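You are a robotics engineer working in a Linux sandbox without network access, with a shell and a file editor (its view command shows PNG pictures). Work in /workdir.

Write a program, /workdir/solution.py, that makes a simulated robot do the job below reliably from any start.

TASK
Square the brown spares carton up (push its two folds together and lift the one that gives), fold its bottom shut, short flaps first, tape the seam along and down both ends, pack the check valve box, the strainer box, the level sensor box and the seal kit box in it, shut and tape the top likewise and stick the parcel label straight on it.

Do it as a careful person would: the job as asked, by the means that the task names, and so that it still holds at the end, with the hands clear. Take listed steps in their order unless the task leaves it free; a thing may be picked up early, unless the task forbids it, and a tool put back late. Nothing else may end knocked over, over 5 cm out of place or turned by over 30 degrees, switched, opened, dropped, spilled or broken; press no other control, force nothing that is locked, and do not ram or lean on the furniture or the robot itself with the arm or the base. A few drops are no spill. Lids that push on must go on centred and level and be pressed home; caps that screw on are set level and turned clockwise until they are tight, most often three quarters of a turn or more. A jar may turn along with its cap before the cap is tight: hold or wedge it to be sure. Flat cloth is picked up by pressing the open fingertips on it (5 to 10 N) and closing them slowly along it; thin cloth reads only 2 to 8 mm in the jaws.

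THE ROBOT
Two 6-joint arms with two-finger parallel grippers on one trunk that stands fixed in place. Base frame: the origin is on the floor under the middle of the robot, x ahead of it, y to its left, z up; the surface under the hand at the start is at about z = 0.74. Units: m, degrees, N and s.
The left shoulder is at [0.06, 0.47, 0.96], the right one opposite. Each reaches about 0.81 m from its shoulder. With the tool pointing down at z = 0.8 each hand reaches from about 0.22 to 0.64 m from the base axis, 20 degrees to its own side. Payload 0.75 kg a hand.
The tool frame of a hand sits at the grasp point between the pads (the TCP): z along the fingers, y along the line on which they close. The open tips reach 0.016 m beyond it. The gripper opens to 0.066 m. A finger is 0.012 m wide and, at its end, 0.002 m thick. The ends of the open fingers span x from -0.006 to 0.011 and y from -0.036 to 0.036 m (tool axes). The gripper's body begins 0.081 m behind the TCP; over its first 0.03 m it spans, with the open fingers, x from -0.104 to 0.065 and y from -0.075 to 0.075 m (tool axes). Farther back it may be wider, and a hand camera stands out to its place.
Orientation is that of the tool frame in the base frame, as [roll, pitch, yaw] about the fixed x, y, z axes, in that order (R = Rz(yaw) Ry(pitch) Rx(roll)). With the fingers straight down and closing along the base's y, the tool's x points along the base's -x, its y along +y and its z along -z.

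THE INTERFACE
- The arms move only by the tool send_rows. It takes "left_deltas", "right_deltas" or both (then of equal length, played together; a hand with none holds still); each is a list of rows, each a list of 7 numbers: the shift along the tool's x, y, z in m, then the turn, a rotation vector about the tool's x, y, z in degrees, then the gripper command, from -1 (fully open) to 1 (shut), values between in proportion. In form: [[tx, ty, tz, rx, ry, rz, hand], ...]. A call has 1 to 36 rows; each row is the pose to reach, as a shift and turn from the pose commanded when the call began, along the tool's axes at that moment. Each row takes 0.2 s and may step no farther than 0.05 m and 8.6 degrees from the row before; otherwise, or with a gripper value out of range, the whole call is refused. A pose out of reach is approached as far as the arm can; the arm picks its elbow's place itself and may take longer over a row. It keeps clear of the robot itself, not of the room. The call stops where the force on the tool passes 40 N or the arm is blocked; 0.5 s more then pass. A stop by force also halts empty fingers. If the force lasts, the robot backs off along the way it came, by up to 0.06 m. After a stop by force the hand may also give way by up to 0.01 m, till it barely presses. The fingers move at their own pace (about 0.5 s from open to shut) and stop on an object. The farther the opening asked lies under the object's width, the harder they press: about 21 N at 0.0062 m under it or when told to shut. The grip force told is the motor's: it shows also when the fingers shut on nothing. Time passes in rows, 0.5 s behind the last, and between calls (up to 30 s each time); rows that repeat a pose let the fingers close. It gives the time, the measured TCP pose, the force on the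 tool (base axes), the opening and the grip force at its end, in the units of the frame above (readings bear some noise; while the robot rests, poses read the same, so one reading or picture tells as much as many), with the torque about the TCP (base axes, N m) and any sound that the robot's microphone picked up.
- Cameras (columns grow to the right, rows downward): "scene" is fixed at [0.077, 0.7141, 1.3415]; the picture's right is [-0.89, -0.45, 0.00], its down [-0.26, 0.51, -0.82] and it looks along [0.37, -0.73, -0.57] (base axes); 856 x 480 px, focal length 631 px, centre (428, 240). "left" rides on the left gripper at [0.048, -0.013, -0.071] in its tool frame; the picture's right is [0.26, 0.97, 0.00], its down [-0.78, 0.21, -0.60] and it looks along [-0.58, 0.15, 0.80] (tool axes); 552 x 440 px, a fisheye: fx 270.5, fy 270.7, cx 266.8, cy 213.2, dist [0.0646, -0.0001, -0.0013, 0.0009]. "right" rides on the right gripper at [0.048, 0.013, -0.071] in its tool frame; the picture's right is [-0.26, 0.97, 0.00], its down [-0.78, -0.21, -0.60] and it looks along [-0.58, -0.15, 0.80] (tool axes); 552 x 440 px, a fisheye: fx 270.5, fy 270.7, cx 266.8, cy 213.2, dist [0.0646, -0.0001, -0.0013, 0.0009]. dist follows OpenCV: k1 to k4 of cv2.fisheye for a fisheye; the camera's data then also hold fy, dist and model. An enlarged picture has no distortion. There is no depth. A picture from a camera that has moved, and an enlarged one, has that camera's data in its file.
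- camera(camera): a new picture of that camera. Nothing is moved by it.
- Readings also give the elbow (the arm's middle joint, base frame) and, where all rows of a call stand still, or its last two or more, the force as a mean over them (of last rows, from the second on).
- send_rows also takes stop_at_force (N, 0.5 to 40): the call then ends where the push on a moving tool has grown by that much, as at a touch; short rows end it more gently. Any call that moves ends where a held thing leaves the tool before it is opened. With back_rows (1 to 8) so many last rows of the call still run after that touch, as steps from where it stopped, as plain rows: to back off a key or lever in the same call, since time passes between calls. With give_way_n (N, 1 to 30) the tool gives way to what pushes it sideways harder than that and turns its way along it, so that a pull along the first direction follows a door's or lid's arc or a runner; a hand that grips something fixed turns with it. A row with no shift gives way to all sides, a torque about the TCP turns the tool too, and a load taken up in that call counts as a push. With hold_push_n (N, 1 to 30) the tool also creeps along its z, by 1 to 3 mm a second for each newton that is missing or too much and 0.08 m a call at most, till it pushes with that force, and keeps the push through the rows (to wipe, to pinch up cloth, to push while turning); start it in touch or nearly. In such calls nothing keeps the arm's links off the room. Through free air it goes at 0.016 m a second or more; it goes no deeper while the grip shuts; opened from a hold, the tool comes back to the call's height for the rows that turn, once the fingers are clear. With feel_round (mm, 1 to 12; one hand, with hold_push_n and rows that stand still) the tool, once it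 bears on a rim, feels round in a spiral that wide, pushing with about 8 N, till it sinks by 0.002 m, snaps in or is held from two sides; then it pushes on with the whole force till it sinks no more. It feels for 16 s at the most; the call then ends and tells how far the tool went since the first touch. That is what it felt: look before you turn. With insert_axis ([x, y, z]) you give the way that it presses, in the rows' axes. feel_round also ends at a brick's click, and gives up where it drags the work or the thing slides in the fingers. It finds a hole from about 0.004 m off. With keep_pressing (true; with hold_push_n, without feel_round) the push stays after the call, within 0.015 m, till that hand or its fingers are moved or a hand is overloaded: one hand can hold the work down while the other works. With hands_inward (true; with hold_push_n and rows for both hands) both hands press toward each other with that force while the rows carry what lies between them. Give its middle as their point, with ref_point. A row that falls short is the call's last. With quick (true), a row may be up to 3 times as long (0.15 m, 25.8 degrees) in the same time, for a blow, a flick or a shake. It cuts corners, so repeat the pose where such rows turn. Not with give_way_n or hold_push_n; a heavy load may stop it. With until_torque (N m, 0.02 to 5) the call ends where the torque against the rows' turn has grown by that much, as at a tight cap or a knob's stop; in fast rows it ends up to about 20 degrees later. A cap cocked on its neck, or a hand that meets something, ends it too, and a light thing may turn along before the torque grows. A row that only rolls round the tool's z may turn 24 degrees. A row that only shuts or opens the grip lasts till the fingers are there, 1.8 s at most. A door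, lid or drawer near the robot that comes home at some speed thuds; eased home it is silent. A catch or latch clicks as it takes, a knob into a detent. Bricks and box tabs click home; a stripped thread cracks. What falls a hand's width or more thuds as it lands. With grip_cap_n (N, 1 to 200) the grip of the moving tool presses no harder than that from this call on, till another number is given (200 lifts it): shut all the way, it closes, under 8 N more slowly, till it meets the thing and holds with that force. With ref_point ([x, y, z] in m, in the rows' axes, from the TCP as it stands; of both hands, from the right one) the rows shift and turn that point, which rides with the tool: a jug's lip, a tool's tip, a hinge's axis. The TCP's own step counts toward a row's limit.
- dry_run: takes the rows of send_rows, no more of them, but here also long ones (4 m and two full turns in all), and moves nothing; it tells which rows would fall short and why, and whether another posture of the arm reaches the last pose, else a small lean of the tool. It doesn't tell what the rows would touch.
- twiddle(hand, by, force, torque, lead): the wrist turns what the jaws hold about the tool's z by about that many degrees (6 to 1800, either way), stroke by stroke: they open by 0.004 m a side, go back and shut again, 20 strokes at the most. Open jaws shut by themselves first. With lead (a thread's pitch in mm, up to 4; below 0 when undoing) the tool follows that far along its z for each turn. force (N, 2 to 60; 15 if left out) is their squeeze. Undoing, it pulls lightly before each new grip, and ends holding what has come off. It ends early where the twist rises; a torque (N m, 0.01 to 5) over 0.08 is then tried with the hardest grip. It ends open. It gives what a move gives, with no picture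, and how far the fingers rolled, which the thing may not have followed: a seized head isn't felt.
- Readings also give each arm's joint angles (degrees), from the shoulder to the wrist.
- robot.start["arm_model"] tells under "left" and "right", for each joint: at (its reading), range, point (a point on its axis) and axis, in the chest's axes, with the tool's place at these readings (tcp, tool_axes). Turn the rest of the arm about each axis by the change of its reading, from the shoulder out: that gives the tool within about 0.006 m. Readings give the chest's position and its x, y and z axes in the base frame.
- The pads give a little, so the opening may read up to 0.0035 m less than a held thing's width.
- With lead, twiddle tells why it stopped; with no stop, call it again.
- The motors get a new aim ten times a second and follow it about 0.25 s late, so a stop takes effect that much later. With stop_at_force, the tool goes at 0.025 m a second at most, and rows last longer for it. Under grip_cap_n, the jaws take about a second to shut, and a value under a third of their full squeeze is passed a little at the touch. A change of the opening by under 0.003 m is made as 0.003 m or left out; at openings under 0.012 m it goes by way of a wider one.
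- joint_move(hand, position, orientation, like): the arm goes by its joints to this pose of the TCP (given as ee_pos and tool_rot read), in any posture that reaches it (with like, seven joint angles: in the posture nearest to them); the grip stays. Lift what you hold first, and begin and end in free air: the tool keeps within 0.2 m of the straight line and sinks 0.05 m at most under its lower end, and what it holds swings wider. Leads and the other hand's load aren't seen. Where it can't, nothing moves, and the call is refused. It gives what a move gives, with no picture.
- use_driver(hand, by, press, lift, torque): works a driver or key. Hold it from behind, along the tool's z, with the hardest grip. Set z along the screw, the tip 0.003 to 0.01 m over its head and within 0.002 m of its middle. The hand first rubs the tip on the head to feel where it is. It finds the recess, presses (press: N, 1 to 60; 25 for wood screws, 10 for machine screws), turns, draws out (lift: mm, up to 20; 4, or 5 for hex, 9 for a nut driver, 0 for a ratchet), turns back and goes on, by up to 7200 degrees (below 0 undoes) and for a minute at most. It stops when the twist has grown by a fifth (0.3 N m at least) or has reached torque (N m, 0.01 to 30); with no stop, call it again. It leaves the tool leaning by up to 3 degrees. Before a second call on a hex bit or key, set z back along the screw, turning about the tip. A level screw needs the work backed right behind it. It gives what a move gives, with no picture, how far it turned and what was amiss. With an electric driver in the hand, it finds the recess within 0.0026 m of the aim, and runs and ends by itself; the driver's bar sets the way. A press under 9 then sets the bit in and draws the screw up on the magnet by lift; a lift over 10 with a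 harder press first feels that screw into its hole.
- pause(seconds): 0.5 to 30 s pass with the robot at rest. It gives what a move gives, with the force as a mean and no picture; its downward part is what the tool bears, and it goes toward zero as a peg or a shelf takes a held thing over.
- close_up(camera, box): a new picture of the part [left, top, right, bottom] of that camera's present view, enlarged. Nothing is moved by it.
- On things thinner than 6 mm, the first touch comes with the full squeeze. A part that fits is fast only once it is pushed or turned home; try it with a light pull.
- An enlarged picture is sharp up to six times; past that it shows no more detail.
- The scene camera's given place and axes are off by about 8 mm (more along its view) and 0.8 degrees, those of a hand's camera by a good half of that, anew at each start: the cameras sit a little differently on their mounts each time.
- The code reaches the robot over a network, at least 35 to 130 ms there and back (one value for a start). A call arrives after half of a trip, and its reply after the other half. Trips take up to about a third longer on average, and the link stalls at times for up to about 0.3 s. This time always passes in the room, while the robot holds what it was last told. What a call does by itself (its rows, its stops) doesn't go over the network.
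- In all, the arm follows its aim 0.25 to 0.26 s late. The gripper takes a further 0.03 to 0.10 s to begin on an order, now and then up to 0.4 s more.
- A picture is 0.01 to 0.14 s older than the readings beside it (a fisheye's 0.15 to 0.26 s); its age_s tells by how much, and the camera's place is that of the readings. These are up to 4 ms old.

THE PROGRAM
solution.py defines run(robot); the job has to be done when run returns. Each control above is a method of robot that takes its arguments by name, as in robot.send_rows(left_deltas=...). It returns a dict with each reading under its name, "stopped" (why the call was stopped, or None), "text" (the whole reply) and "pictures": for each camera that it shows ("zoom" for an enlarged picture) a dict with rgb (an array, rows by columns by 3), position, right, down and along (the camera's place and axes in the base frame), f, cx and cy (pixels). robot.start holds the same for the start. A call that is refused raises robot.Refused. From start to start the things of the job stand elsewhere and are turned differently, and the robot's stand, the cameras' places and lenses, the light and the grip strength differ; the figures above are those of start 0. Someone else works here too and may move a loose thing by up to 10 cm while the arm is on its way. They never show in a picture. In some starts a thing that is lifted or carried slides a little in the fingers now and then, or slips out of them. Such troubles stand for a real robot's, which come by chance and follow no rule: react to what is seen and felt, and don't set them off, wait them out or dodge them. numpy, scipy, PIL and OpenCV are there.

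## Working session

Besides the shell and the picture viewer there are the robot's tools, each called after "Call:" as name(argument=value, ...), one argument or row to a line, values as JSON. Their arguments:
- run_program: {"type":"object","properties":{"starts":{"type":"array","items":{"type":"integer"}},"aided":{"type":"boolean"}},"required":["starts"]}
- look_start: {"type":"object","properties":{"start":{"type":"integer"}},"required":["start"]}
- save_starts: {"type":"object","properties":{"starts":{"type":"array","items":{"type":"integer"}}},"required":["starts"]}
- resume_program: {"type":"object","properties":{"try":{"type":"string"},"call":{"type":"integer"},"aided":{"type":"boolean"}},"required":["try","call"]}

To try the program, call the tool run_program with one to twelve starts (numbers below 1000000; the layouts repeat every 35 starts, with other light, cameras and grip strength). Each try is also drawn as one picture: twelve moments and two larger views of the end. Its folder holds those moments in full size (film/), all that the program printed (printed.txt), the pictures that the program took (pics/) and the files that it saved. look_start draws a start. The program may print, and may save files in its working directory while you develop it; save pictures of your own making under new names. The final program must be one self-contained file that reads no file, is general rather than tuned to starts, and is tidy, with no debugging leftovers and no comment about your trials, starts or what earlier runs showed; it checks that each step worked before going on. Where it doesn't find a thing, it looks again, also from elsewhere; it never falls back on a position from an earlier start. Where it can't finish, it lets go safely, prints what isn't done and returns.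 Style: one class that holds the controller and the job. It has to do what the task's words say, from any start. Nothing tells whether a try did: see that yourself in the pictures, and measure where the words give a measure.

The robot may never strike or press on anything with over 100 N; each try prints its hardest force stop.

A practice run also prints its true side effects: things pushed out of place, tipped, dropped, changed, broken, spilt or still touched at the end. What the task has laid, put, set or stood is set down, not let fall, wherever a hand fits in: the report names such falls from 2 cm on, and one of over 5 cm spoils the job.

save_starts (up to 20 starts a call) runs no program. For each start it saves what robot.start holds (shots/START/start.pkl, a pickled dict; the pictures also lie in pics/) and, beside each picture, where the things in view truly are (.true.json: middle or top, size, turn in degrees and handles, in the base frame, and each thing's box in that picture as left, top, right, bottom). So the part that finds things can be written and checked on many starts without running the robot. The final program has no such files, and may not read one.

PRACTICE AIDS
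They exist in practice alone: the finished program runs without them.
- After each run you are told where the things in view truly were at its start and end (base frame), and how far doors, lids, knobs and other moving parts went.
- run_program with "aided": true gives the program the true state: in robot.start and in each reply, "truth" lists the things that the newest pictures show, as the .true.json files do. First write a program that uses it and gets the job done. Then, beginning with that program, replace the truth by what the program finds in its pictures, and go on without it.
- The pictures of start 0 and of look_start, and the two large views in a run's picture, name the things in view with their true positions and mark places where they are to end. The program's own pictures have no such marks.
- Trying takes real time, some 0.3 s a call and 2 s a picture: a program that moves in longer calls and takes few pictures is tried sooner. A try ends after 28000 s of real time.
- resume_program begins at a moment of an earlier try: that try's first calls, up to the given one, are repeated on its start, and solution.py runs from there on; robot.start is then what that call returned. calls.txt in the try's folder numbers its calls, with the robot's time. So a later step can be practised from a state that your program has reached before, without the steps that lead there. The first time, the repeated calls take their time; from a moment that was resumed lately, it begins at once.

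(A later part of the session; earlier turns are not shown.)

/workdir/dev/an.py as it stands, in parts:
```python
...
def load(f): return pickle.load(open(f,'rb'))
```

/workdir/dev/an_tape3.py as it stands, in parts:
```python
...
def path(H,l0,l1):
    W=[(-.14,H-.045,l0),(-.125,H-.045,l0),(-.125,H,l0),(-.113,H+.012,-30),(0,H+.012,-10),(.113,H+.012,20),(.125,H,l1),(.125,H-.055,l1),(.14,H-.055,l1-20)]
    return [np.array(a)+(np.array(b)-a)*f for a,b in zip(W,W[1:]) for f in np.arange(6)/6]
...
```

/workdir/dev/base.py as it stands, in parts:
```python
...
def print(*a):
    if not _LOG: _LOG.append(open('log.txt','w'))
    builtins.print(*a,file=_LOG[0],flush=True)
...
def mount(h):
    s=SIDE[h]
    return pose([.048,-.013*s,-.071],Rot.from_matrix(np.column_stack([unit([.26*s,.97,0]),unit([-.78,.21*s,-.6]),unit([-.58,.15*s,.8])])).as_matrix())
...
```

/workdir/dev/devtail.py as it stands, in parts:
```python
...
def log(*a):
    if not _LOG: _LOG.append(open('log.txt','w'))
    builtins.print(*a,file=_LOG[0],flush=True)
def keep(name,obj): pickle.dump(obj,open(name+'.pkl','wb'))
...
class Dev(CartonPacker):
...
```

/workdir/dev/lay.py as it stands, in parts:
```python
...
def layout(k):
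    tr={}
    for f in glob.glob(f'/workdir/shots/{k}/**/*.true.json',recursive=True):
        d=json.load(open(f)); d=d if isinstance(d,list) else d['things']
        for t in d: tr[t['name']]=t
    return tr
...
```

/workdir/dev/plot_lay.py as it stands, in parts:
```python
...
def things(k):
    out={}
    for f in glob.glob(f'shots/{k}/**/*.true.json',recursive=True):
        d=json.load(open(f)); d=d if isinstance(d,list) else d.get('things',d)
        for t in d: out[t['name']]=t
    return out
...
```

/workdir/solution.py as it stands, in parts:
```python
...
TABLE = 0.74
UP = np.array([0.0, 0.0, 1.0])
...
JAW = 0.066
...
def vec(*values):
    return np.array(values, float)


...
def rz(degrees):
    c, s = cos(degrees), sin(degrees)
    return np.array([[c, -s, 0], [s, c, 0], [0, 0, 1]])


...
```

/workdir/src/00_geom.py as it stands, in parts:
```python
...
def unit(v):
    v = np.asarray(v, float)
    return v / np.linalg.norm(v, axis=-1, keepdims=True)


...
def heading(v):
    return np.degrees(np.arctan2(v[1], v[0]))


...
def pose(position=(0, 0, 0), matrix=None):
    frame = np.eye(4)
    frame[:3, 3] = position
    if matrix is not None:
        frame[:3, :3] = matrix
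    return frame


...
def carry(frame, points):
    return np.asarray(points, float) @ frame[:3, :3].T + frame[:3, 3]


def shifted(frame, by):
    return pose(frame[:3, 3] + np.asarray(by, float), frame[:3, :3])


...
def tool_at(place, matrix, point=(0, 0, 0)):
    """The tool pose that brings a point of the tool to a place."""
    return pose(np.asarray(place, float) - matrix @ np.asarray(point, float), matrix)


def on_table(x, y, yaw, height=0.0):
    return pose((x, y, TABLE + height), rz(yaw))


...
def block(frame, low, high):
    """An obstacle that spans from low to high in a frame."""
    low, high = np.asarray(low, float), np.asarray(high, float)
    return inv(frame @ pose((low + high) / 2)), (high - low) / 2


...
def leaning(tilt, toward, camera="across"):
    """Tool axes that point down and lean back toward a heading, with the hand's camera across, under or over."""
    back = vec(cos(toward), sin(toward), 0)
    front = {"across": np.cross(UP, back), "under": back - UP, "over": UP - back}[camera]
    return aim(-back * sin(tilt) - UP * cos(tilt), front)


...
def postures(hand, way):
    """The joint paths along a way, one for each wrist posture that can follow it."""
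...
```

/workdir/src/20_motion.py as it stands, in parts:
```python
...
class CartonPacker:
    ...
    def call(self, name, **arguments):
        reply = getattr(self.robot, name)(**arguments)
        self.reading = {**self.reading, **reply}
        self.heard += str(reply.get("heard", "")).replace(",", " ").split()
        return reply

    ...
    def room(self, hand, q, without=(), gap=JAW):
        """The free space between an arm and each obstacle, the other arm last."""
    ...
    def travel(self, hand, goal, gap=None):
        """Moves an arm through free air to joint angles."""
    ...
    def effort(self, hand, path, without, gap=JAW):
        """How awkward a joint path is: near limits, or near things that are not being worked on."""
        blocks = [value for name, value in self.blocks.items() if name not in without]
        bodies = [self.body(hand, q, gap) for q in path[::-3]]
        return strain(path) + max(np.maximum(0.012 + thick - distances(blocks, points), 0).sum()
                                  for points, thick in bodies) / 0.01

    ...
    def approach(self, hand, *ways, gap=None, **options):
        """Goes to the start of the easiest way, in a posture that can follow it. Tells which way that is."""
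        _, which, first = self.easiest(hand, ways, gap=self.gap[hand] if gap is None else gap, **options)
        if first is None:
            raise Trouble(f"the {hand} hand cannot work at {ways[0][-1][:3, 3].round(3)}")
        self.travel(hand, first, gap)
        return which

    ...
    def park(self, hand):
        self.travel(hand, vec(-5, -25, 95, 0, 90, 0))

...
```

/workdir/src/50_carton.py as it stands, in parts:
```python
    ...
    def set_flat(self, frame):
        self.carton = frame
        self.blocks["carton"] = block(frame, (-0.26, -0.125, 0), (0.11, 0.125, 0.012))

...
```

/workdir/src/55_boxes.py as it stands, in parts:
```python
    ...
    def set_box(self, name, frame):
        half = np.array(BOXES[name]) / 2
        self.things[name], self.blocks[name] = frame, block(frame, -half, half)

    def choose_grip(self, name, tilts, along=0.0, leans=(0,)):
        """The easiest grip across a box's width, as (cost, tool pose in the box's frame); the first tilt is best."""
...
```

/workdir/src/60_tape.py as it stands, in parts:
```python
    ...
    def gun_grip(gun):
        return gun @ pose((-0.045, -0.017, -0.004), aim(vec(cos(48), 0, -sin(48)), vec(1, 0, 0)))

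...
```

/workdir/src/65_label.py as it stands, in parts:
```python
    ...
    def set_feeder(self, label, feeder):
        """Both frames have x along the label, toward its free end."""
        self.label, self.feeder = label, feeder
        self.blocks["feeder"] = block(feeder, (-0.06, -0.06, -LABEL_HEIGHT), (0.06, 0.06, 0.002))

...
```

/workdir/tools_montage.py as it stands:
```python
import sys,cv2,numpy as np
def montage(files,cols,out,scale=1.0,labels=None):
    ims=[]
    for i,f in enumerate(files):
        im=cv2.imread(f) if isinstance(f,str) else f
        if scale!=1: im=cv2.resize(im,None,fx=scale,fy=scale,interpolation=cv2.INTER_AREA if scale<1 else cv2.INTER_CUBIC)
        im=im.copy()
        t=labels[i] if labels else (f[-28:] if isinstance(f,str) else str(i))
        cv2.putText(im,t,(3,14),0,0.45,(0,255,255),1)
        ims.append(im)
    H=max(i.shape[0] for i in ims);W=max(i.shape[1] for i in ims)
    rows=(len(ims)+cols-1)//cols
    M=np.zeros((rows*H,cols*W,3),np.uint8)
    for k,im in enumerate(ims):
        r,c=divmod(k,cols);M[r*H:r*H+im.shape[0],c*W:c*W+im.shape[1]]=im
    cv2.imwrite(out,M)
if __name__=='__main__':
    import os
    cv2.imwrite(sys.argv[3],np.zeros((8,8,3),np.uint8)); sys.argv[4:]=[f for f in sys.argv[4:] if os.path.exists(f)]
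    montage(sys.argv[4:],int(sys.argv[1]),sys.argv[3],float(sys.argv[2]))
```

```bash
cd /workdir && cat dev/an_cal2.py dev/mock.py dev/an.py dev/lay.py; cat lg2 lg3 mt; ls shots/0 shots/0/pics runs/008_start14 runs/008_start14/pics | head -80
```

```text
exec(open('/workdir/dev/an_base.py').read())
from scipy.optimize import least_squares
from scipy.ndimage import map_coordinates as mc
from tools_montage import montage
def model():
    E=[]
    for y in np.arange(-.115,.116,.01):
        if abs(abs(y)-.048)<.006: continue
        inner=abs(y)<.048
        E.append((-.111 if inner else -.108,y,.001,.007,-1,0,0)); E.append((.261 if inner else .258,y,.006,.0125,1,0,0))
    for sg in (-1,1):
        for x in np.arange(-.1,.255,.01):
            if abs(x-.04)<.008 or abs(x-.11)<.008: continue
            if x<.04: E.append((x,sg*.1235,.001,.003,0,sg,0))
            elif x<.11: E.append((x,sg*.1235,.001,.0125,0,sg,0))
            else: E.append((x,sg*.1235,.0095,.0125,0,sg,0))
        for y in np.arange(.056,.116,.006): E.append((.04,sg*y,.011,.011,1,0,1))
    return np.array(E)
E=model()
def measure(p,rgb,T,C,fm,rng):
    o=(inv(C)@T)[:3,3]; near=((o[:2]-E[:,:2])*E[:,4:6]).sum(1)>0
    X=app(C,np.c_[E[:,:2],np.where(near,E[:,2],E[:,3])]); N=np.c_[E[:,4:6],0*E[:,0]]@C[:3,:3].T; Tn=np.cross(N,[0,0,1])
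    u=project(p,X,T); t=project(p,X+Tn*1e-3,T)-u; t/=np.linalg.norm(t,axis=1)[:,None]; n=t[:,::-1]*[1,-1]; n*=np.sign(((project(p,X+N*1e-3,T)-u)*n).sum(1))[:,None]
    s=np.arange(-rng-3,rng+3.1,.5); G=u[:,None]+n[:,None]*s[None,:,None]
    f=cv2.GaussianBlur(rgb.astype(np.float32),(0,0),1.0)+3
    rg=(f[...,0]-f[...,1])+.3*(f[...,1]-f[...,2]); L=f.mean(2)
    a=mc(rg,[G[...,1],G[...,0]],order=1); l=mc(L,[G[...,1],G[...,0]],order=1); bad=mc(fm.astype(float),[G[...,1],G[...,0]],order=1,cval=1)>0
    sc=np.where(E[:,6:7]>0,(np.minimum(l[:,:-12],l[:,12:])-l[:,6:-6])*.7,a[:,4:-8]-a[:,8:-4])
    sc[bad[:,:-12]|bad[:,12:]]=0
    k=np.clip(sc.argmax(1),1,sc.shape[1]-2); i=np.arange(len(k)); y0,y1,y2=sc[i,k-1],sc[i,k],sc[i,k+1]
    off=s[6:-6][k]+.5*np.clip((y0-y2)/(2*(y0-2*y1+y2)-1e-9),-1,1)
    ok=(y1>14)&(y0>0)&(y2>0)
    return X[ok],(u+n*off[:,None])[ok],n[ok]
if __name__=='__main__':
  OUT=pickle.load(open('tmp/cal.pkl','rb')); RES={}
  for st,(D,C) in OUT.items():
    for h in SIDE:
        d=[x for x in D if x['h']==h]; ims=[cv2.imdecode(x['pic']['rgb'],1) for x in d]
        st_=np.array(ims).astype(np.float32); fm=(np.percentile(st_.std(3),85,axis=0)<6)&(np.percentile(st_.mean(3),70,axis=0)<85)&(np.median(st_.mean(3),axis=0)<70); fm=cv2.dilate(cv2.morphologyEx(fm.astype(np.uint8),cv2.MORPH_OPEN,np.ones((3,3))),np.ones((7,7)))>0
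        for x in d: x['g']=grav(h,x['q'])
        def Tof(x,b):
            dq=b[:6]+b[12:18]*x['g']
            return x['meas']@inv(fk(h,x['q']))@fk(h,x['q']+dq)@inv(x['meas'])@x['T0']@pose(b[6:9]*.001,Rot.from_rotvec(b[9:12],degrees=True).as_matrix())
        b=np.zeros(18); pri=np.r_[[3]*6,[5]*3,[.6]*3,[.3]*3,[2]*3]
        for rng,fs in ((40,8),(20,4),(10,2),(8,2)):
            M=[measure(x['pic'],im,Tof(x,b),C,fm,rng) for x,im in zip(d,ims)]
            f=lambda b:np.concatenate([((project(x['pic'],m[0],Tof(x,b))-m[1])*m[2]).sum(1) for x,m in zip(d,M)]+[b/pri*3])
            b=least_squares(f,b,loss='cauchy',f_scale=fs,max_nfev=8).x
        r=f(b); print(st,h,'off',b[:6].round(1),'cam',b[6:12].round(1),'comp',b[13:17].round(2),'mad',np.median(np.abs(r)).round(2))
        L=[]
        for x,im in zip(d,ims):
            T=Tof(x,b); T1=T
            for rng in (10,4):
                m=measure(x['pic'],im,T1,C,fm,rng)
                Tx=lambda y:T@pose(y[:3]*.001,Rot.from_rotvec(y[3:],degrees=True).as_matrix())
                s=least_squares(lambda y:np.r_[((project(x['pic'],m[0],Tx(y))-m[1])*m[2]).sum(1),y*[.1,.1,.1,.5,.5,.5]],np.zeros(6),loss='cauchy',f_scale=1); T1=Tx(s.x)
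            x['T']=T1; x['m']=m; x['rms']=np.median(np.abs(s.fun)); K=inv(x['T0'])@x['meas']
            L.append(np.r_[1000*((T1@K)[:3,3]-(T@K)[:3,3]),rvec(T1[:3,:3]@T[:3,:3].T),x['rms']])
        L=np.array(L); print('    left over tcp mm/deg (median abs)',np.median(np.abs(L),0).round(2))
        RES[st,h]=(d,b,C)
  pickle.dump(RES,open('tmp/cal2.pkl','wb'))
# offline kinematic stand-in: python3 dev/mock.py START...   (runs solution.py in tmp/mock)
import sys,os,pickle,glob,json,runpy,signal,numpy as np,traceback
os.environ['MOCKRUN']='1'
from scipy.spatial.transform import Rotation
os.chdir('/workdir'); S=runpy.run_path('solution.py'); g=S['run'].__globals__; forward,inverse,pose,turn,inv=[g[k] for k in 'forward inverse pose turn inv'.split()]
class Refused(Exception): pass
class Mock:
    Refused=Refused
    def __init__(s,k):
        st=pickle.load(open(f'/workdir/shots/{k}/start.pkl','rb')); s.pics={c:st[c] for c in('scene','left','right')} if 'scene' in st else st['pictures']
        tr={}
        for f in glob.glob(f'/workdir/shots/{k}/**/*.true.json',recursive=True):
            d=json.load(open(f)); d=d if isinstance(d,list) else d['things']
            for t in d: tr[t['name']]=t
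        tr.setdefault('blue tape gun',dict(name='blue tape gun',centre={22:[.611,-.48,.769],14:[.493,-.593,.769]}.get(k,[.52,-.5,.769]),yaw={22:28}.get(k,12),tilt=0))
        s.truth=list(tr.values()); s.r={k:v for k,v in st.items() if k not in s.pics}; s.t=0; s.rows=0
        s.q={h:np.delete(np.array(st[h+'_joint angles'],float),2) for h in('left','right')}; s.cmd={h:forward(h,s.q[h]) for h in s.q}; s.o={h:.066 for h in s.q}
        if g.get('STATE'):
            import zlib,base64; d=pickle.loads(zlib.decompress(base64.b64decode(g['STATE']))); s.cmd=dict(d['command']); s.truth=d.get('truth') or s.truth
            s.q={h:np.delete(np.array(d['reading'][h+'_joint angles'],float),2) for h in s.q}
        s.start=s.rep(pictures=s.pics,truth=s.truth)
    def rep(s,**kw):
        r=dict(s.r); r.update(stopped=None,time_s=s.t,text='')
        for h,q in s.q.items():
            T=forward(h,q); r[h+'_ee_pos']=T[:3,3].tolist(); r[h+'_tool_rot']=Rotation.from_matrix(T[:3,:3]).as_euler('xyz',degrees=True).tolist(); r[h+'_joint angles']=np.insert(q,2,0).tolist(); r[h+'_opening']=s.o[h]
        r.update(kw); return r
    def send_rows(s,left_deltas=None,right_deltas=None,**kw):
        for h,rows in(('left',left_deltas),('right',right_deltas)):
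            if not rows: continue
            assert 1<=len(rows)<=36; base=prev=s.cmd[h]
            for r in rows:
                T=base@pose(r[:3],turn(r[3:6])); d=inv(prev)@T
                if np.linalg.norm(d[:3,3])>.05 or np.linalg.norm(g['turn_of'](d))>8.6: raise Refused(f'row too long {h}')
                q=inverse(h,T,s.q[h],0)
                if q is None: print('  mock: unreachable',h,T[:3,3].round(3))
                else: s.q[h]=q
                prev=T; s.o[h]=(1-r[6])*.033
            s.cmd[h]=prev; n=len(rows)
        s.t+=.2*n+.6; return s.rep()
    def joint_move(s,hand,position,orientation,like=None):
        T=pose(position,Rotation.from_euler('xyz',orientation,degrees=True).as_matrix()); s.q[hand]=inverse(hand,T,np.delete(np.array(like),2),0); s.cmd[hand]=T; s.t+=1; return s.rep()
    def camera(s,camera): return s.rep(pictures={camera:s.pics[camera]},truth=s.truth)
    def close_up(s,camera,box): return s.rep(pictures={'zoom':s.pics[camera]},truth=s.truth)
    def pause(s,seconds): s.t+=seconds; return s.rep()
os.makedirs('tmp/mock',exist_ok=True); os.chdir('tmp/mock')
for k in map(int,sys.argv[1:]):
    m=Mock(k)
    try: S['run'](m); print(k,'ok t=%.0f'%m.t)
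    except Exception: print(k,'FAILED',''.join(traceback.format_exc().splitlines(True)[-7:]))
import sys,os,glob
sys.path.insert(0,'/workdir'); os.chdir('/workdir')
exec(''.join(open(f).read() for f in sorted(glob.glob('src/*.py')) if '99_' not in f)+open('dev/devtail.py').read()+open('dev/consts.py').read())
from tools_montage import montage
cv2.imwrite('tmp/m.png',np.zeros((8,8,3),np.uint8))
def load(f): return pickle.load(open(f,'rb'))
import glob,json,numpy as np
def layout(k):
    tr={}
    for f in glob.glob(f'/workdir/shots/{k}/**/*.true.json',recursive=True):
        d=json.load(open(f)); d=d if isinstance(d,list) else d['things']
        for t in d: tr[t['name']]=t
    return tr
if __name__=='__main__':
  print(layout(14).get('carton leaflet'), layout(14).get('parcel label'), layout(14).get('label feeder'), layout(0).get('carton leaflet'))
  for k in range(35):
    tr=layout(k); f=lambda n:('%.2f %5.2f %4d'%(*tr[n]['centre'][:2],tr[n]['yaw']) if n in tr else ' '*15)
    print('%2d'%k,'|'.join(f(n) for n in('brown spares carton','carton leaflet','blue tape gun','parcel label','label feeder')))
#!/bin/bash
grep -v "^    \[" runs/$1/log.txt | sed -E 's/grip \[.*\] \[/[/; s/ q=.*//; s/ +/ /g' | cut -c1-${2:-110}
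#!/bin/bash
cut -c1-170 runs/$1/log.txt | sed -E 's/C=.*tilt [0-9]+//; s/ +/ /g' | grep -v "^ \[[0-9]*\] [bk] " | awk '/^ \[/{ $1="";$2=""; f=$0; next} {print $0, f; f=""}' | sed -E "s/ +/ /g; s/ ${2:-[lrbf]bf}=-?[0-9]+//g; s/ [rb]w=[0-9]+//g"
#!/bin/bash
# mt RUN cols scale n1 n2 ...   montage of the numbered snapshots (all if none) -> tmp/m.png
D=runs/$1; c=$2; s=$3; shift 3; F=""
if [ $# -eq 0 ]; then F=$(ls $D/s*.jpg); else for n in "$@"; do F="$F $(ls $D/s$(printf %04d $n)_*.jpg)"; done; fi
python3 tools_montage.py $c $s tmp/m.png $F
runs/008_start14:
cal.pkl
calls.txt
film
film.png
pics
printed.txt
solution.py

runs/008_start14/pics:
000_left.json
000_left.png
000_right.json
000_right.png
000_scene.json
000_scene.png
004_scene.json
004_scene.png
006_right.json
006_right.png
009_right.json
009_right.png
011_right.json
011_right.png
013_right.json
013_right.png
016_right.json
016_right.png
019_right.json
019_right.png
023_right.json
023_right.png
026_right.json
026_right.png
029_right.json
029_right.png
032_right.json
032_right.png
034_right.json
034_right.png
037_right.json
037_right.png
040_right.json
040_right.png
043_right.json
043_right.png
046_right.json
046_right.png
048_right.json
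048_right.png
051_right.json
051_right.png
053_right.json
053_right.png
056_right.json
056_right.png
059_right.json
059_right.png
062_right.json
062_right.png
065_right.json
065_right.png
067_right.json
067_right.png
070_right.json
070_right.png
073_right.json
073_right.png
075_right.json
075_right.png
079_right.json
079_right.png
082_right.json
082_right.png
085_right.json
085_right.png
087_right.json
087_right.png
090_right.json
090_right.png
```

View /workdir/start0/pics/000_scene.png

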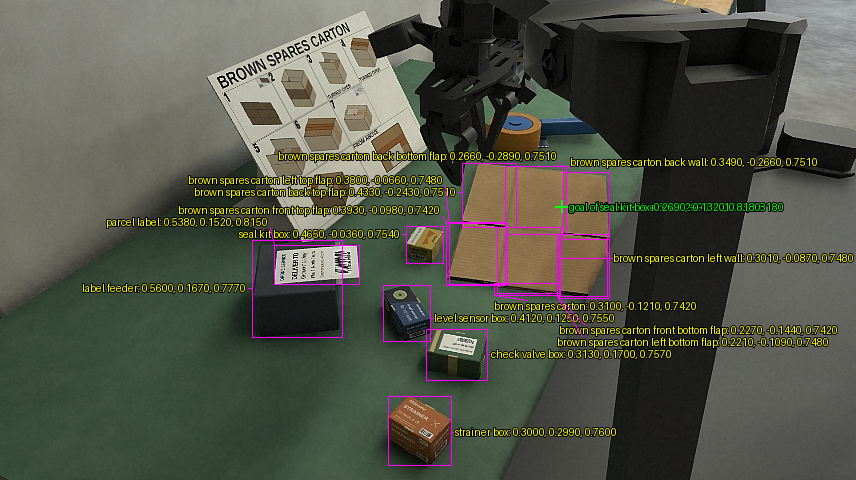

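```bash
cd /workdir && python3 dev/lay.py | tail -36; python3 - <<'E'
import sys; sys.path.insert(0,'dev')
from lay import *
for n in ('check valve box','strainer box','level sensor box','seal kit box','label feeder','brown spares carton'):
    P=np.array([layout(k)[n]['centre'] for k in range(35) if n in layout(k)]); print(n,len(P),P.min(0),P.max(0))
print(layout(0)['label feeder'],layout(0)['parcel label'])
E
python3 - <<'E'
import pickle
s=pickle.load(open('/workdir/shots/0/start.pkl','rb')); print(s.keys()); print({k:v for k,v in s['pictures']['left'].items() if k!='rgb'} if 'pictures' in s else {k:v for k,v in s['left'].items() if k!='rgb'})
E
```

```text
None {'name': 'parcel label', 'centre': [0.577, 0.062, 0.815], 'size': [0.076, 0.114, 0.0], 'yaw': -93.0, 'tilt': 0, 'foot_top_z': [0.814, 0.816], 'box': [193, 203, 260, 269]} {'name': 'label feeder', 'centre': [0.603, 0.061, 0.777], 'size': [0.12, 0.118, 0.075], 'yaw': -93.0, 'tilt': 0, 'foot_top_z': [0.74, 0.815], 'box': [180, 190, 268, 281]} None
 0 0.31 -0.12  -75|               |               |0.54  0.15  -55|0.56  0.17  -55
 1 0.39 -0.07  -65|               |               |0.61  0.19 -100|0.64  0.18 -100
 2 0.38 -0.16  -68|               |               |0.62  0.18 -127|0.64  0.17 -127
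 3 0.39 -0.03  -62|               |               |0.60  0.28  -66|               
 4 0.51 -0.11 -111|               |               |0.58  0.23  -81|0.60  0.23  -81
 5 0.41 -0.10  -58|               |               |0.48  0.32 -114|0.51  0.30 -114
 6 0.38 -0.12  -56|               |               |0.57  0.24  -97|0.60  0.23  -97
 7 0.41 -0.07  -73|               |               |0.61  0.12  -96|0.63  0.12  -96
 8 0.45 -0.10 -105|               |               |0.57  0.11  -54|0.59  0.13  -54
 9 0.38 -0.14 -101|               |               |0.61  0.14  -94|               
10 0.41 -0.16  -87|               |               |0.59  0.13 -111|               
11 0.36 -0.05  -79|               |               |0.60  0.18  -97|               
12 0.45 -0.04  -82|               |               |0.60  0.22  -84|0.62  0.22  -84
13                |               |               |0.61  0.11 -127|0.63  0.10 -127
14 0.42 -0.18  -88|               |               |0.58  0.06  -93|0.60  0.06  -93
15                |               |               |0.61  0.10  -80|               
16 0.37 -0.12  -96|               |               |0.59  0.09  -88|               
17 0.44 -0.15  -96|               |               |0.64  0.14  -99|0.66  0.14  -99
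18 0.33 -0.20  -90|               |               |0.45  0.06 -117|0.48  0.05 -117
19 0.51 -0.12  -90|               |               |0.66  0.13  -90|0.69  0.13  -90
20 0.39 -0.10  -65|               |               |0.60  0.18  -98|0.63  0.17  -98
21 0.49 -0.06  -91|               |               |0.56  0.18  -90|0.59  0.18  -90
22 0.44 -0.17  -89|               |               |0.64  0.13  -85|               
23 0.41 -0.04  -64|               |               |0.64  0.23  -75|0.66  0.24  -75
24 0.41 -0.08  -89|               |               |0.63  0.12  -89|               
25 0.37 -0.15  -75|               |               |0.60  0.10  -94|               
26 0.37 -0.13  -71|               |               |0.59  0.20  -91|               
27 0.45 -0.12 -105|               |               |0.52  0.12  -89|0.54  0.12  -89
28 0.38 -0.12  -66|               |               |0.57  0.14  -74|               
29 0.46 -0.07  -69|               |               |0.62  0.23  -91|0.65  0.23  -91
30 0.46 -0.03  -90|               |               |0.61  0.23  -90|0.64  0.23  -90
31 0.41 -0.17  -90|               |               |0.56  0.08  -90|               
32                |               |               |0.54  0.10  -92|0.56  0.10  -92
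33 0.40 -0.14  -99|               |               |0.50  0.12  -58|0.52  0.13  -58
34 0.47 -0.07 -101|               |               |0.63  0.19  -89|0.65  0.19  -89
check valve box 35 [ 0.264 -0.056  0.757] [0.625 0.36  0.757]
strainer box 35 [0.261 0.036 0.76 ] [0.612 0.38  0.76 ]
level sensor box 35 [ 0.302 -0.048  0.755] [0.598 0.34  0.755]
seal kit box 35 [ 0.28  -0.036  0.754] [0.564 0.346 0.754]
label feeder 23 [0.478 0.051 0.777] [0.686 0.304 0.777]
brown spares carton 32 [ 0.31  -0.2    0.742] [ 0.51  -0.025  0.742]
{'name': 'label feeder', 'centre': [0.56, 0.167, 0.777], 'size': [0.12, 0.118, 0.075], 'yaw': -55.0, 'tilt': 0, 'foot_top_z': [0.74, 0.815], 'box': [204, 188, 301, 279]} {'name': 'parcel label', 'centre': [0.538, 0.152, 0.815], 'size': [0.076, 0.114, 0.0], 'yaw': -55.0, 'tilt': 0, 'foot_top_z': [0.814, 0.816], 'box': [204, 201, 283, 269]}
dict_keys(['stopped', 'text', 'time_s', 'left_ee_pos', 'left_tool_rot', 'left_ft_force', 'left_moment', 'left_opening', 'left_gripper_force', 'left_joint angles', 'left_elbow', 'right_ee_pos', 'right_tool_rot', 'right_ft_force', 'right_moment', 'right_opening', 'right_gripper_force', 'right_joint angles', 'right_elbow', 'chest position', 'chest axes', 'pictures', 'arm_model'])
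{'position': array([0.2726, 0.1398, 1.1027]), 'right': array([-0.2542,  0.9671,  0.0105]), 'down': array([0.7801, 0.1986, 0.5931]), 'along': array([ 0.5716,  0.159 , -0.805 ]), 'f': 270.5, 'cx': 266.8, 'cy': 213.2, 'fy': 270.7, 'dist': array([ 0.0646, -0.0001, -0.0013,  0.0009]), 'model': 'fisheye', 'age_s': 0.197}
```

```bash
cd /workdir && python3 - <<'E'
import cv2,glob,numpy as np
fs=[f'runs/008_start14/pics/{n}_right.png' for n in('006','019','034','051','070','087')]
ims=[cv2.imread(f) for f in fs]
cv2.imwrite('tmp/m.png',np.vstack([np.hstack(ims[:3]),np.hstack(ims[3:])]))
E
```

```text
(no output)
```

View /workdir/tmp/m.png

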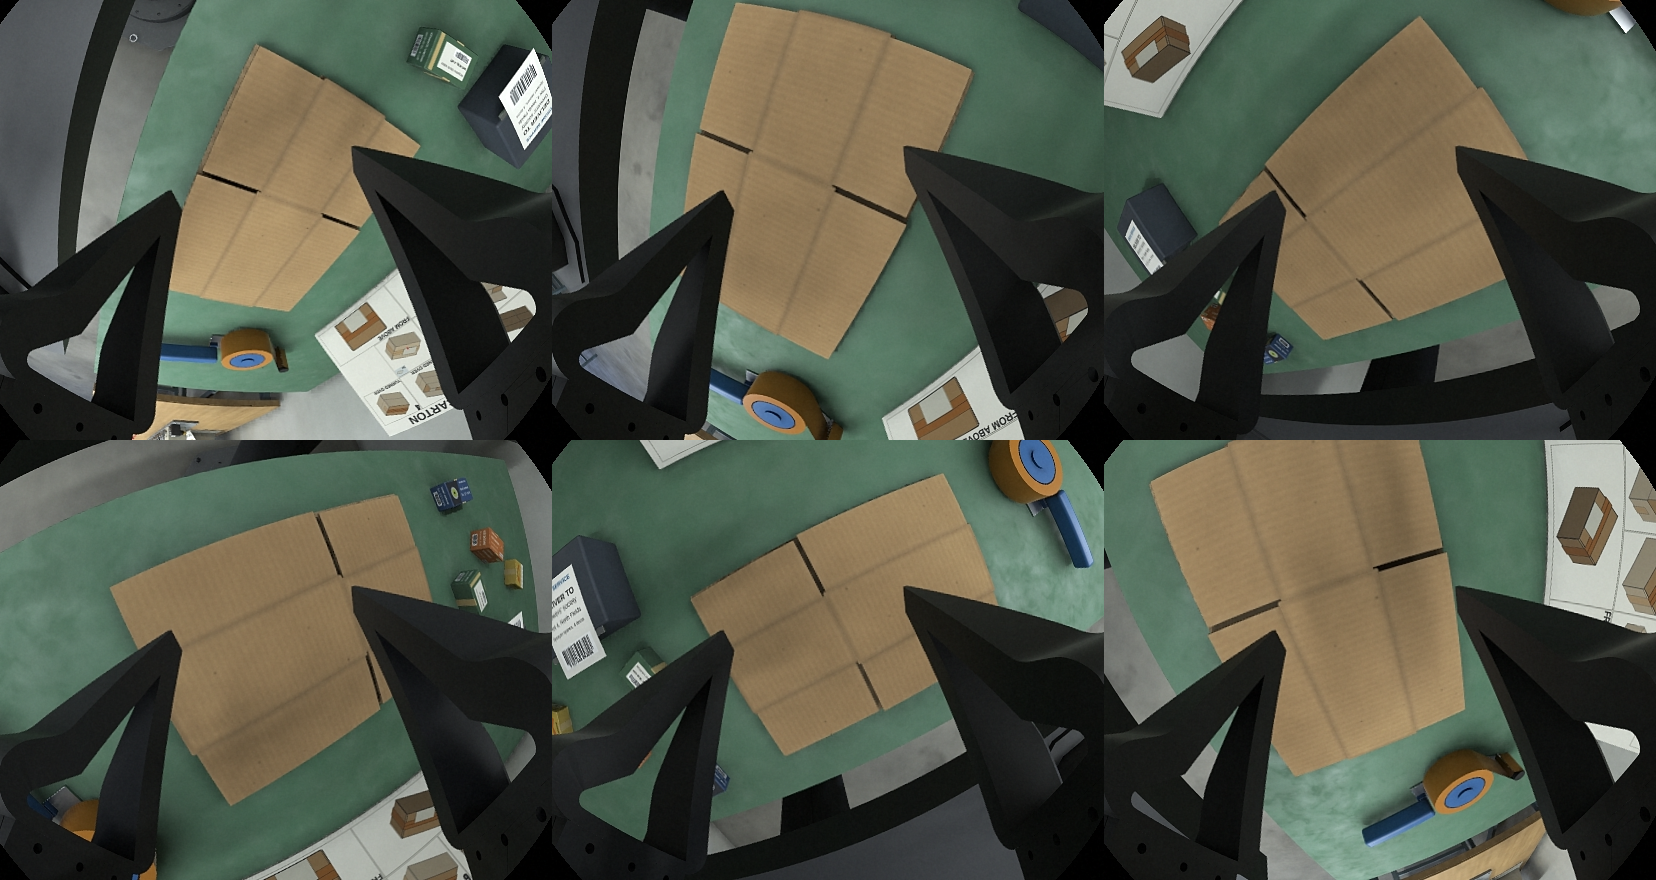

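```bash
cd /workdir && cp -r src old/src_0345 && cat > dev/c1.py <<'E'
SIGHT=unit(vec(-.36,0,.93))
def sighting(c,hand,target,distance,axes):
    return tool_at(target,axes,c.mount[hand][:3,3]+SIGHT*distance)
def varied(c,hand,target,count):
    options=[]
    for tilt,d in ((10,.36),(25,.25),(45,.33),(60,.27)):
        for toward in range(0,360,45):
            for roll in range(0,360,60):
                T=sighting(c,hand,target,d,leaning(tilt,toward)@rz(roll))
                for path in postures(hand,[T]):
                    if abs(path[0][3])<110 and c.effort(hand,path,())<.1 and c.room(hand,path[0])[-1]>.03: options.append(path[0])
    w=vec(1,2,2,.5,1,.4); options=np.array(options); chosen=[c.goal[hand]]
    for _ in range(count): chosen.append(options[cdist(options*w,np.array(chosen)*w).min(1).argmax()])
    order=[chosen.pop(0)]
    while chosen: order.append(chosen.pop(int(np.argmin([np.abs(q-order[-1]).max() for q in chosen]))))
    log(hand,len(options),np.array(order[1:]).round().astype(int).tolist())
    return order[1:]
@guarded
def run(robot):
    c=Dev(robot); D=[]; TR={t['name']:t for t in robot.start['truth']}
    def shot(hand,tag):
        r=c.call('camera',camera=hand); p=dict(r['pictures'][hand]); p['rgb']=cv2.imencode('.png',p['rgb'])[1]
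        for t in r['truth']: TR[t['name']]=t
        D.append(dict(hand=hand,tag=tag,pic=p,reading={k:v for k,v in c.reading.items() if k not in('pictures','text','truth')},truth=r['truth']))
    c.blocks['unknown']=block(pose(),(0,-1,0),(1,1,TABLE+.08)); c.blocks['far']=block(pose(),(.62,-1,0),(1,1,1.05))
    try:
        for hand,y in (('right',-.36),('left',.2)):
            for x in (.3,.49):
                c.approach(hand,[pose((x,y,1.08),leaning(0,180,'under'))]); shot(hand,'survey')
            if hand=='right': c.park(hand)
        t=TR['brown spares carton']; c.set_flat(on_table(*t['centre'][:2],t['yaw']+180)); mid=carry(c.carton,(-.075,0,0))
        for hand in ('left','right'):
            for q in varied(c,hand,mid,8): c.travel(hand,q); shot(hand,'cal')
            if hand=='left': c.park(hand)
        del c.blocks['unknown'],c.blocks['far']
        t=TR['blue tape gun']; G=pose(t['centre'],rz(t['yaw'])); c.approach('right',[shifted(c.gun_grip(G),UP*.12)],gap=.05); shot('right','gun'); c.park('right')
        t=TR['parcel label']; L=pose(t['centre'],rz(t['yaw']-90)); c.set_feeder(L,L@pose((-.026,0,0)))
        for n in BOXES: t=TR[n+' box']; c.set_box(n,pose(t['centre'],rz(t['yaw'])))
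        for n in BOXES:
            cost,held=c.choose_grip(n,(15,0,28,40,50),leans=(0,12,-12))
            if held is not None:
                c.approach('left',[c.things[n]@held@pose((0,0,-.09))],gap=BOXES[n][1]+.02); shot('left',n)
        to=heading(SHOULDER['left']-L[:3,3])
        c.approach('left',*[[sighting(c,'left',L[:3,3],.2,leaning(tilt,to,'under'))] for tilt in (10,30,45)],gap=JAW); shot('left','label')
        c.approach('left',*[[L@tool_at((.1,0,.05),leaning(70,0),(0,0,TIP))@r] for r in ROLLS],gap=.022); shot('left','pinch')
    finally:
        keep('data',(D,TR)); log('t',c.reading['time_s'],'wall',time.time()-_T0)
E
./mk dev/c1.py && timeout 600 python3 dev/mock.py 0 4 18 && cat tmp/mock/log.txt
```

```text
0 ok t=119
4 ok t=119
18 ok t=106
left 16 [[61, 43, 63, 15, 52, -6], [60, 20, 107, 61, 24, 9], [75, 20, 102, -53, 26, -18], [45, 30, 96, 61, 35, -122], [82, 22, 111, 107, -26, -111], [85, 34, 72, -41, 44, -148], [51, 24, 110, -106, -27, 108], [54, 32, 74, 39, 42, 152]]
right 97 [[0, 27, 95, 30, 92, -53], [-11, -10, 149, 50, 64, -44], [55, 43, 61, -14, 96, -124], [98, 13, 118, -50, 67, -144], [68, -37, 157, -43, 24, -152], [75, 4, 130, -35, 45, 129], [66, 18, 80, -9, 86, 142], [-4, 9, 120, 51, 66, 148]]
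t 118.8 wall 1.2873740196228027
left 8 [[45, 40, 63, 40, 50, 86], [44, 33, 84, 52, 41, 10], [37, 39, 82, 56, 44, -60], [33, 50, 58, 47, 54, -110], [61, 35, 69, -21, 34, -121], [57, 29, 88, -24, 20, -59], [70, 31, 98, -62, 20, 109], [73, 36, 80, -42, 30, 148]]
right 60 [[74, 43, 72, -38, 91, 98], [74, 4, 141, -70, 46, 100], [6, -4, 137, -107, -27, -10], [74, 17, 113, -58, 53, -158], [-7, 34, 89, 48, 71, -149], [3, -3, 150, 98, 28, -161], [74, 4, 141, 110, -46, -80], [4, 22, 92, 48, 71, 105]]
t 119.2 wall 2.5486717224121094
left 5 [[65, 38, 65, 29, 38, 108], [65, 31, 87, 43, 26, 31], [65, 31, 87, 43, 26, 31], [65, 31, 87, 43, 26, 31], [65, 31, 87, 43, 26, 31], [58, 33, 93, 59, 26, -51], [52, 40, 78, 50, 35, -104], [78, 34, 79, -43, 34, -28]]
right 107 [[68, 42, 65, -17, 115, 67], [68, 14, 115, -26, 64, 157], [40, -61, 165, 6, 32, 142], [-32, -32, 161, 57, 56, 157], [104, -31, 160, -46, 72, 38], [15, -20, 154, 27, 27, -82], [12, 23, 99, 22, 74, -162], [101, 1, 136, -50, 65, -138]]
t 106.4 wall 3.778041124343872
```

```bash
cd /workdir && python3 - <<'E'
s=open('dev/c1.py').read()
s=s.replace("for tilt,d in ((10,.36),(25,.25),(45,.33),(60,.27)):","for tilt,d in ((10,.36),(25,.25),(35,.45),(45,.33),(60,.27),(60,.45)):")
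s=s.replace("for toward in range(0,360,45):","for toward in range(0,360,30):")
s=s.replace("t=TR['blue tape gun']; G","t=TR.get('blue tape gun',dict(centre=[.5,-.55,.769],yaw=10)); G")
open('dev/c1.py','w').write(s)
E
./mk dev/c1.py && rm -f tmp/mock/log.txt && timeout 900 python3 dev/mock.py 0 2 4 8 11 18 19 21 27 31 33 34 && tail -3 tmp/mock/log.txt
```

```text
0 ok t=139
2 ok t=151
4 ok t=144
8 FAILED          ~^^^^^^^
  File "solution.py", line 1343, in run
    c.approach('left',*[[L@tool_at((.1,0,.05),leaning(70,0),(0,0,TIP))@r] for r in ROLLS],gap=.022); shot('left','pinch')
    ~~~~~~~~~~^^^^^^^^^^^^^^^^^^^^^^^^^^^^^^^^^^^^^^^^^^^^^^^^^^^^^^^^^^^^^^^^^^^^^^^^^^^^^^^^^^^^^
  File "solution.py", line 592, in approach
    raise Trouble(f"the {hand} hand cannot work at {ways[0][-1][:3, 3].round(3)}")
<run_path>.Trouble: the left hand cannot work at [0.475 0.045 0.87 ]

11 ok t=146
18 ok t=151
19 ok t=162
21 ok t=162
27 ok t=149
31 ok t=157
33 ok t=132
34 ok t=151
left 38 [[29, 11, 108, 73, 53, 44], [99, 36, 88, 107, -58, 23], [80, 5, 134, 82, -42, -138], [99, 36, 88, -73, 58, -157], [29, 11, 108, -107, -53, -136], [80, 5, 134, -98, 42, 42], [80, 34, 92, -60, 39, 124], [24, 13, 128, -93, -52, 136]]
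right 132 [[-4, -38, 156, 71, 56, 46], [59, 45, 59, -22, 89, 92], [26, -11, 150, -93, -23, 158], [112, -2, 152, 100, -60, 55], [112, -2, 152, -80, 60, -125], [100, 32, 95, -60, 80, -143], [-4, -38, 156, -109, -56, -134], [1, 6, 138, 79, 38, -155]]
t 150.79999999999995 wall 17.90135884284973
```

Call:
run_program(
  starts=[0,2,4,8,11,18,19,21,27,31,33,34],
  aided=true,
)

```text
start 0: the program ran to its end; ended at 116 s after 62 calls; force stops 0; side effects: none; picture: runs/053_start0/film.png
truly, at the start (base frame, m): brown spares carton middle [0.31, -0.121, 0.742], turned -75.0 degrees; check valve box middle [0.313, 0.17, 0.757], turned 12.0 degrees; brown spares carton inside top [0.269, -0.132, 0.818], turned -75.0 degrees; strainer box middle [0.3, 0.299, 0.76], turned 171.0 degrees; level sensor box middle [0.412, 0.125, 0.755], turned 141.0 degrees; seal kit box middle [0.465, -0.036, 0.754], turned 97.0 degrees; parcel label middle [0.538, 0.152, 0.815], turned -55.0 degrees; brown spares carton front top flap middle [0.393, -0.098, 0.742], turned to 0.0 degrees (shut 90.0, open 0.0); brown spares carton back top flap middle [0.433, -0.243, 0.751], turned to 0.0 degrees (shut 90.0, open 0.0); brown spares carton left top flap middle [0.38, -0.066, 0.748], turned to 0.0 degrees (shut 90.0, open 0.0); brown spares carton back wall middle [0.349, -0.266, 0.751], turned to 178.0 degrees (shut 90.0, open 0.0); brown spares carton left wall middle [0.301, -0.087, 0.748], turned to 2.0 degrees (shut 90.0, open 0.0); brown spares carton front bottom flap middle [0.227, -0.144, 0.742], turned to 0.0 degrees (shut 90.0, open 0.0); brown spares carton back bottom flap middle [0.266, -0.289, 0.751], turned to 0.0 degrees (shut 90.0, open 0.0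); brown spares carton left bottom flap middle [0.221, -0.109, 0.748], turned to 0.0 degrees (shut 90.0, open 0.0); label feeder middle [0.56, 0.167, 0.777], turned -55.0 degrees
truly, at the end (base frame, m): brown spares carton middle [0.31, -0.121, 0.742], turned -75.0 degrees; check valve box middle [0.313, 0.17, 0.757], turned 12.0 degrees; brown spares carton inside top [0.269, -0.132, 0.818], turned -75.0 degrees; strainer box middle [0.3, 0.299, 0.76], turned 171.0 degrees; level sensor box middle [0.412, 0.125, 0.755], turned 141.0 degrees; seal kit box middle [0.465, -0.036, 0.754], turned 97.0 degrees; parcel label middle [0.538, 0.152, 0.815], turned -55.0 degrees; label feeder middle [0.56, 0.167, 0.777], turned -55.0 degrees; brown spares carton left top flap middle [0.38, -0.066, 0.748], turned to 0.0 degrees (shut 90.0, open 0.0); brown spares carton front top flap middle [0.393, -0.098, 0.742], turned to 0.0 degrees (shut 90.0, open 0.0); brown spares carton left wall middle [0.301, -0.087, 0.748], turned to 2.0 degrees (shut 90.0, open 0.0); brown spares carton left bottom flap middle [0.221, -0.109, 0.748], turned to 0.0 degrees (shut 90.0, open 0.0); brown spares carton front bottom flap middle [0.227, -0.144, 0.742], turned to 0.0 degrees (shut 90.0, open 0.0); brown spares carton back top flap middle [0.433, -0.243, 0.751], turned to 0.0 degrees (shut 90.0, open 0.0); brown spares carton back bottom flap middle [0.266, -0.289, 0.751], turned to 0.0 degrees (shut 90.0, open 0.0); brown spares carton back wall middle [0.349, -0.266, 0.751], turned to 178.0 degrees (shut 90.0, open 0.0)
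truly, parts that move: brown spares carton front top flap turns from 90 (shut) to 0 (open) degrees: 0 at the start, 0 to 0 on the way, 0 at the end; brown spares carton back top flap turns from 90 (shut) to 0 (open) degrees: 0 at the start, 0 to 0 on the way, 0 at the end; brown spares carton left top flap turns from 90 (shut) to 0 (open) degrees: 0 at the start, 0 to 0 on the way, 0 at the end; brown spares carton back wall turns from 90 (shut) to 0 (open) degrees: 178 at the start, 178 to 178 on the way, 178 at the end; brown spares carton left wall turns from 90 (shut) to 0 (open) degrees: 2 at the start, 2 to 2 on the way, 2 at the end; brown spares carton front bottom flap turns from 90 (shut) to 0 (open) degrees: 0 at the start, 0 to 0 on the way, 0 at the end; brown spares carton back bottom flap turns from 90 (shut) to 0 (open) degrees: 0 at the start, 0 to 0 on the way, 0 at the end; brown spares carton left bottom flap turns from 90 (shut) to 0 (open) degrees: 0 at the start, 0 to 0 on the way, 0 at the end

start 2: the program ran to its end; ended at 144 s after 60 calls; force stops 0; side effects: none; picture: runs/053_start2/film.png
truly, at the start (base frame, m): brown spares carton middle [0.376, -0.163, 0.742], turned -68.0 degrees; check valve box middle [0.332, 0.113, 0.757], turned 26.0 degrees; brown spares carton inside top [0.337, -0.179, 0.818], turned -68.0 degrees; strainer box middle [0.499, 0.136, 0.76], turned 89.0 degrees; level sensor box middle [0.535, -0.015, 0.755], turned 51.0 degrees; seal kit box middle [0.362, 0.281, 0.754], turned 95.0 degrees; parcel label middle [0.617, 0.18, 0.815], turned -127.0 degrees; brown spares carton left bottom flap middle [0.287, -0.162, 0.748], turned to 0.0 degrees (shut 90.0, open 0.0); brown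 spares carton front bottom flap middle [0.296, -0.196, 0.742], turned to 0.0 degrees (shut 90.0, open 0.0); brown spares carton left wall middle [0.363, -0.131, 0.748], turned to 2.0 degrees (shut 90.0, open 0.0); label feeder middle [0.638, 0.165, 0.777], turned -127.0 degrees; brown spares carton left top flap middle [0.439, -0.1, 0.748], turned to 0.0 degrees (shut 90.0, open 0.0); brown spares carton back bottom flap middle [0.353, -0.335, 0.751], turned to 0.0 degrees (shut 90.0, open 0.0); brown spares carton back wall middle [0.433, -0.302, 0.751], turned to 178.0 degrees (shut 90.0, open 0.0); brown spares carton front top flap middle [0.456, -0.131, 0.742], turned to 0.0 degrees (shut 90.0, open 0.0); brown spares carton back top flap middle [0.513, -0.269, 0.751], turned to 0.0 degrees (shut 90.0, open 0.0)
truly, at the end (base frame, m): check valve box middle [0.332, 0.113, 0.757], turned 26.0 degrees; brown spares carton inside top [0.337, -0.173, 0.818], turned -67.0 degrees; strainer box middle [0.499, 0.136, 0.76], turned 89.0 degrees; level sensor box middle [0.535, -0.015, 0.755], turned 51.0 degrees; seal kit box middle [0.362, 0.281, 0.754], turned 95.0 degrees; parcel label middle [0.617, 0.18, 0.815], turned -127.0 degrees; label feeder middle [0.638, 0.165, 0.777], turned -127.0 degrees; brown spares carton left top flap middle [0.438, -0.092, 0.748], turned to -0.0 degrees (shut 90.0, open 0.0); brown spares carton front top flap middle [0.455, -0.123, 0.742], turned to 0.0 degrees (shut 90.0, open 0.0); brown spares carton left wall middle [0.362, -0.124, 0.748], turned to 2.0 degrees (shut 90.0, open 0.0)
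truly, parts that move: brown spares carton left bottom flap turns from 90 (shut) to 0 (open) degrees: 0 at the start, 0 to 0 on the way, -0 at the end; brown spares carton front bottom flap turns from 90 (shut) to 0 (open) degrees: 0 at the start, 0 to 0 on the way, 0 at the end; brown spares carton left wall turns from 90 (shut) to 0 (open) degrees: 2 at the start, 2 to 2 on the way, 2 at the end; brown spares carton left top flap turns from 90 (shut) to 0 (open) degrees: 0 at the start, 0 to 0 on the way, -0 at the end; brown spares carton back bottom flap turns from 90 (shut) to 0 (open) degrees: 0 at the start, 0 to 0 on the way, 0 at the end; brown spares carton back wall turns from 90 (shut) to 0 (open) degrees: 178 at the start, 178 to 178 on the way, 178 at the end; brown spares carton front top flap turns from 90 (shut) to 0 (open) degrees: 0 at the start, 0 to 0 on the way, 0 at the end; brown spares carton back top flap turns from 90 (shut) to 0 (open) degrees: 0 at the start, 0 to 0 on the way, 0 at the end

start 4: the program ran to its end; ended at 147 s after 62 calls; force stops 0; side effects: none; picture: runs/053_start4/film.png
truly, at the start (base frame, m): brown spares carton middle [0.505, -0.11, 0.742], turned -111.0 degrees; check valve box middle [0.342, -0.011, 0.757], turned 115.0 degrees; brown spares carton inside top [0.466, -0.095, 0.818], turned -111.0 degrees; strainer box middle [0.415, 0.184, 0.76], turned -48.0 degrees; level sensor box middle [0.335, 0.284, 0.755], turned 40.0 degrees; seal kit box middle [0.472, 0.302, 0.754], turned -90.0 degrees; parcel label middle [0.577, 0.225, 0.815], turned -81.0 degrees; brown spares carton back bottom flap middle [0.371, -0.219, 0.751], turned to 0.0 degrees (shut 90.0, open 0.0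); brown spares carton front bottom flap middle [0.424, -0.079, 0.742], turned to 0.0 degrees (shut 90.0, open 0.0); brown spares carton back wall middle [0.452, -0.25, 0.751], turned to 178.0 degrees (shut 90.0, open 0.0); brown spares carton left bottom flap middle [0.44, -0.048, 0.748], turned to 0.0 degrees (shut 90.0, open 0.0); brown spares carton right bottom flap middle [0.362, -0.253, 0.744], turned to -0.0 degrees (shut 90.0, open 0.0); label feeder middle [0.602, 0.228, 0.777], turned -81.0 degrees; brown spares carton left wall middle [0.517, -0.077, 0.748], turned to 2.0 degrees (shut 90.0, open 0.0); brown spares carton right wall middle [0.439, -0.283, 0.744], turned to 2.0 degrees (shut 90.0, open 0.0); brown spares carton back top flap middle [0.532, -0.281, 0.751], turned to 0.0 degrees (shut 90.0, open 0.0)
truly, at the end (base frame, m): check valve box middle [0.342, -0.011, 0.757], turned 115.0 degrees; brown spares carton inside top [0.466, -0.095, 0.818], turned -111.0 degrees; strainer box middle [0.415, 0.184, 0.76], turned -48.0 degrees; level sensor box middle [0.335, 0.284, 0.755], turned 40.0 degrees; seal kit box middle [0.472, 0.302, 0.754], turned -90.0 degrees; parcel label middle [0.577, 0.225, 0.815], turned -81.0 degrees; label feeder middle [0.602, 0.228, 0.777], turned -81.0 degrees; brown spares carton left bottom flap middle [0.44, -0.048, 0.748], turned to 0.0 degrees (shut 90.0, open 0.0); brown spares carton front bottom flap middle [0.424, -0.079, 0.742], turned to 0.0 degrees (shut 90.0, open 0.0); brown spares carton left wall middle [0.517, -0.077, 0.748], turned to 2.0 degrees (shut 90.0, open 0.0); brown spares carton left top flap middle [0.594, -0.106, 0.748], turned to 0.0 degrees (shut 90.0, open 0.0); brown spares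 carton front top flap middle [0.586, -0.14, 0.742], turned to 0.0 degrees (shut 90.0, open 0.0); blue tape gun middle [0.463, -0.496, 0.769], turned 10.0 degrees; brown spares carton back bottom flap middle [0.371, -0.219, 0.751], turned to 0.0 degrees (shut 90.0, open 0.0); carton leaflet middle [0.777, -0.122, 0.873], turned -89.0 degrees
truly, parts that move: brown spares carton back bottom flap turns from 90 (shut) to 0 (open) degrees: 0 at the start, 0 to 0 on the way, 0 at the end; brown spares carton front bottom flap turns from 90 (shut) to 0 (open) degrees: 0 at the start, 0 to 0 on the way, 0 at the end; brown spares carton back wall turns from 90 (shut) to 0 (open) degrees: 178 at the start, 178 to 178 on the way, 178 at the end; brown spares carton left bottom flap turns from 90 (shut) to 0 (open) degrees: 0 at the start, 0 to 0 on the way, 0 at the end; brown spares carton right bottom flap turns from 90 (shut) to 0 (open) degrees: -0 at the start, -0 to -0 on the way, -0 at the end; brown spares carton left wall turns from 90 (shut) to 0 (open) degrees: 2 at the start, 2 to 2 on the way, 2 at the end; brown spares carton right wall turns from 90 (shut) to 0 (open) degrees: 2 at the start, 2 to 2 on the way, 2 at the end; brown spares carton back top flap turns from 90 (shut) to 0 (open) degrees: 0 at the start, 0 to 0 on the way, 0 at the end

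start 8: the program ran to its end; ended at 158 s after 62 calls; force stops 0; side effects: none; picture: runs/053_start8/film.png
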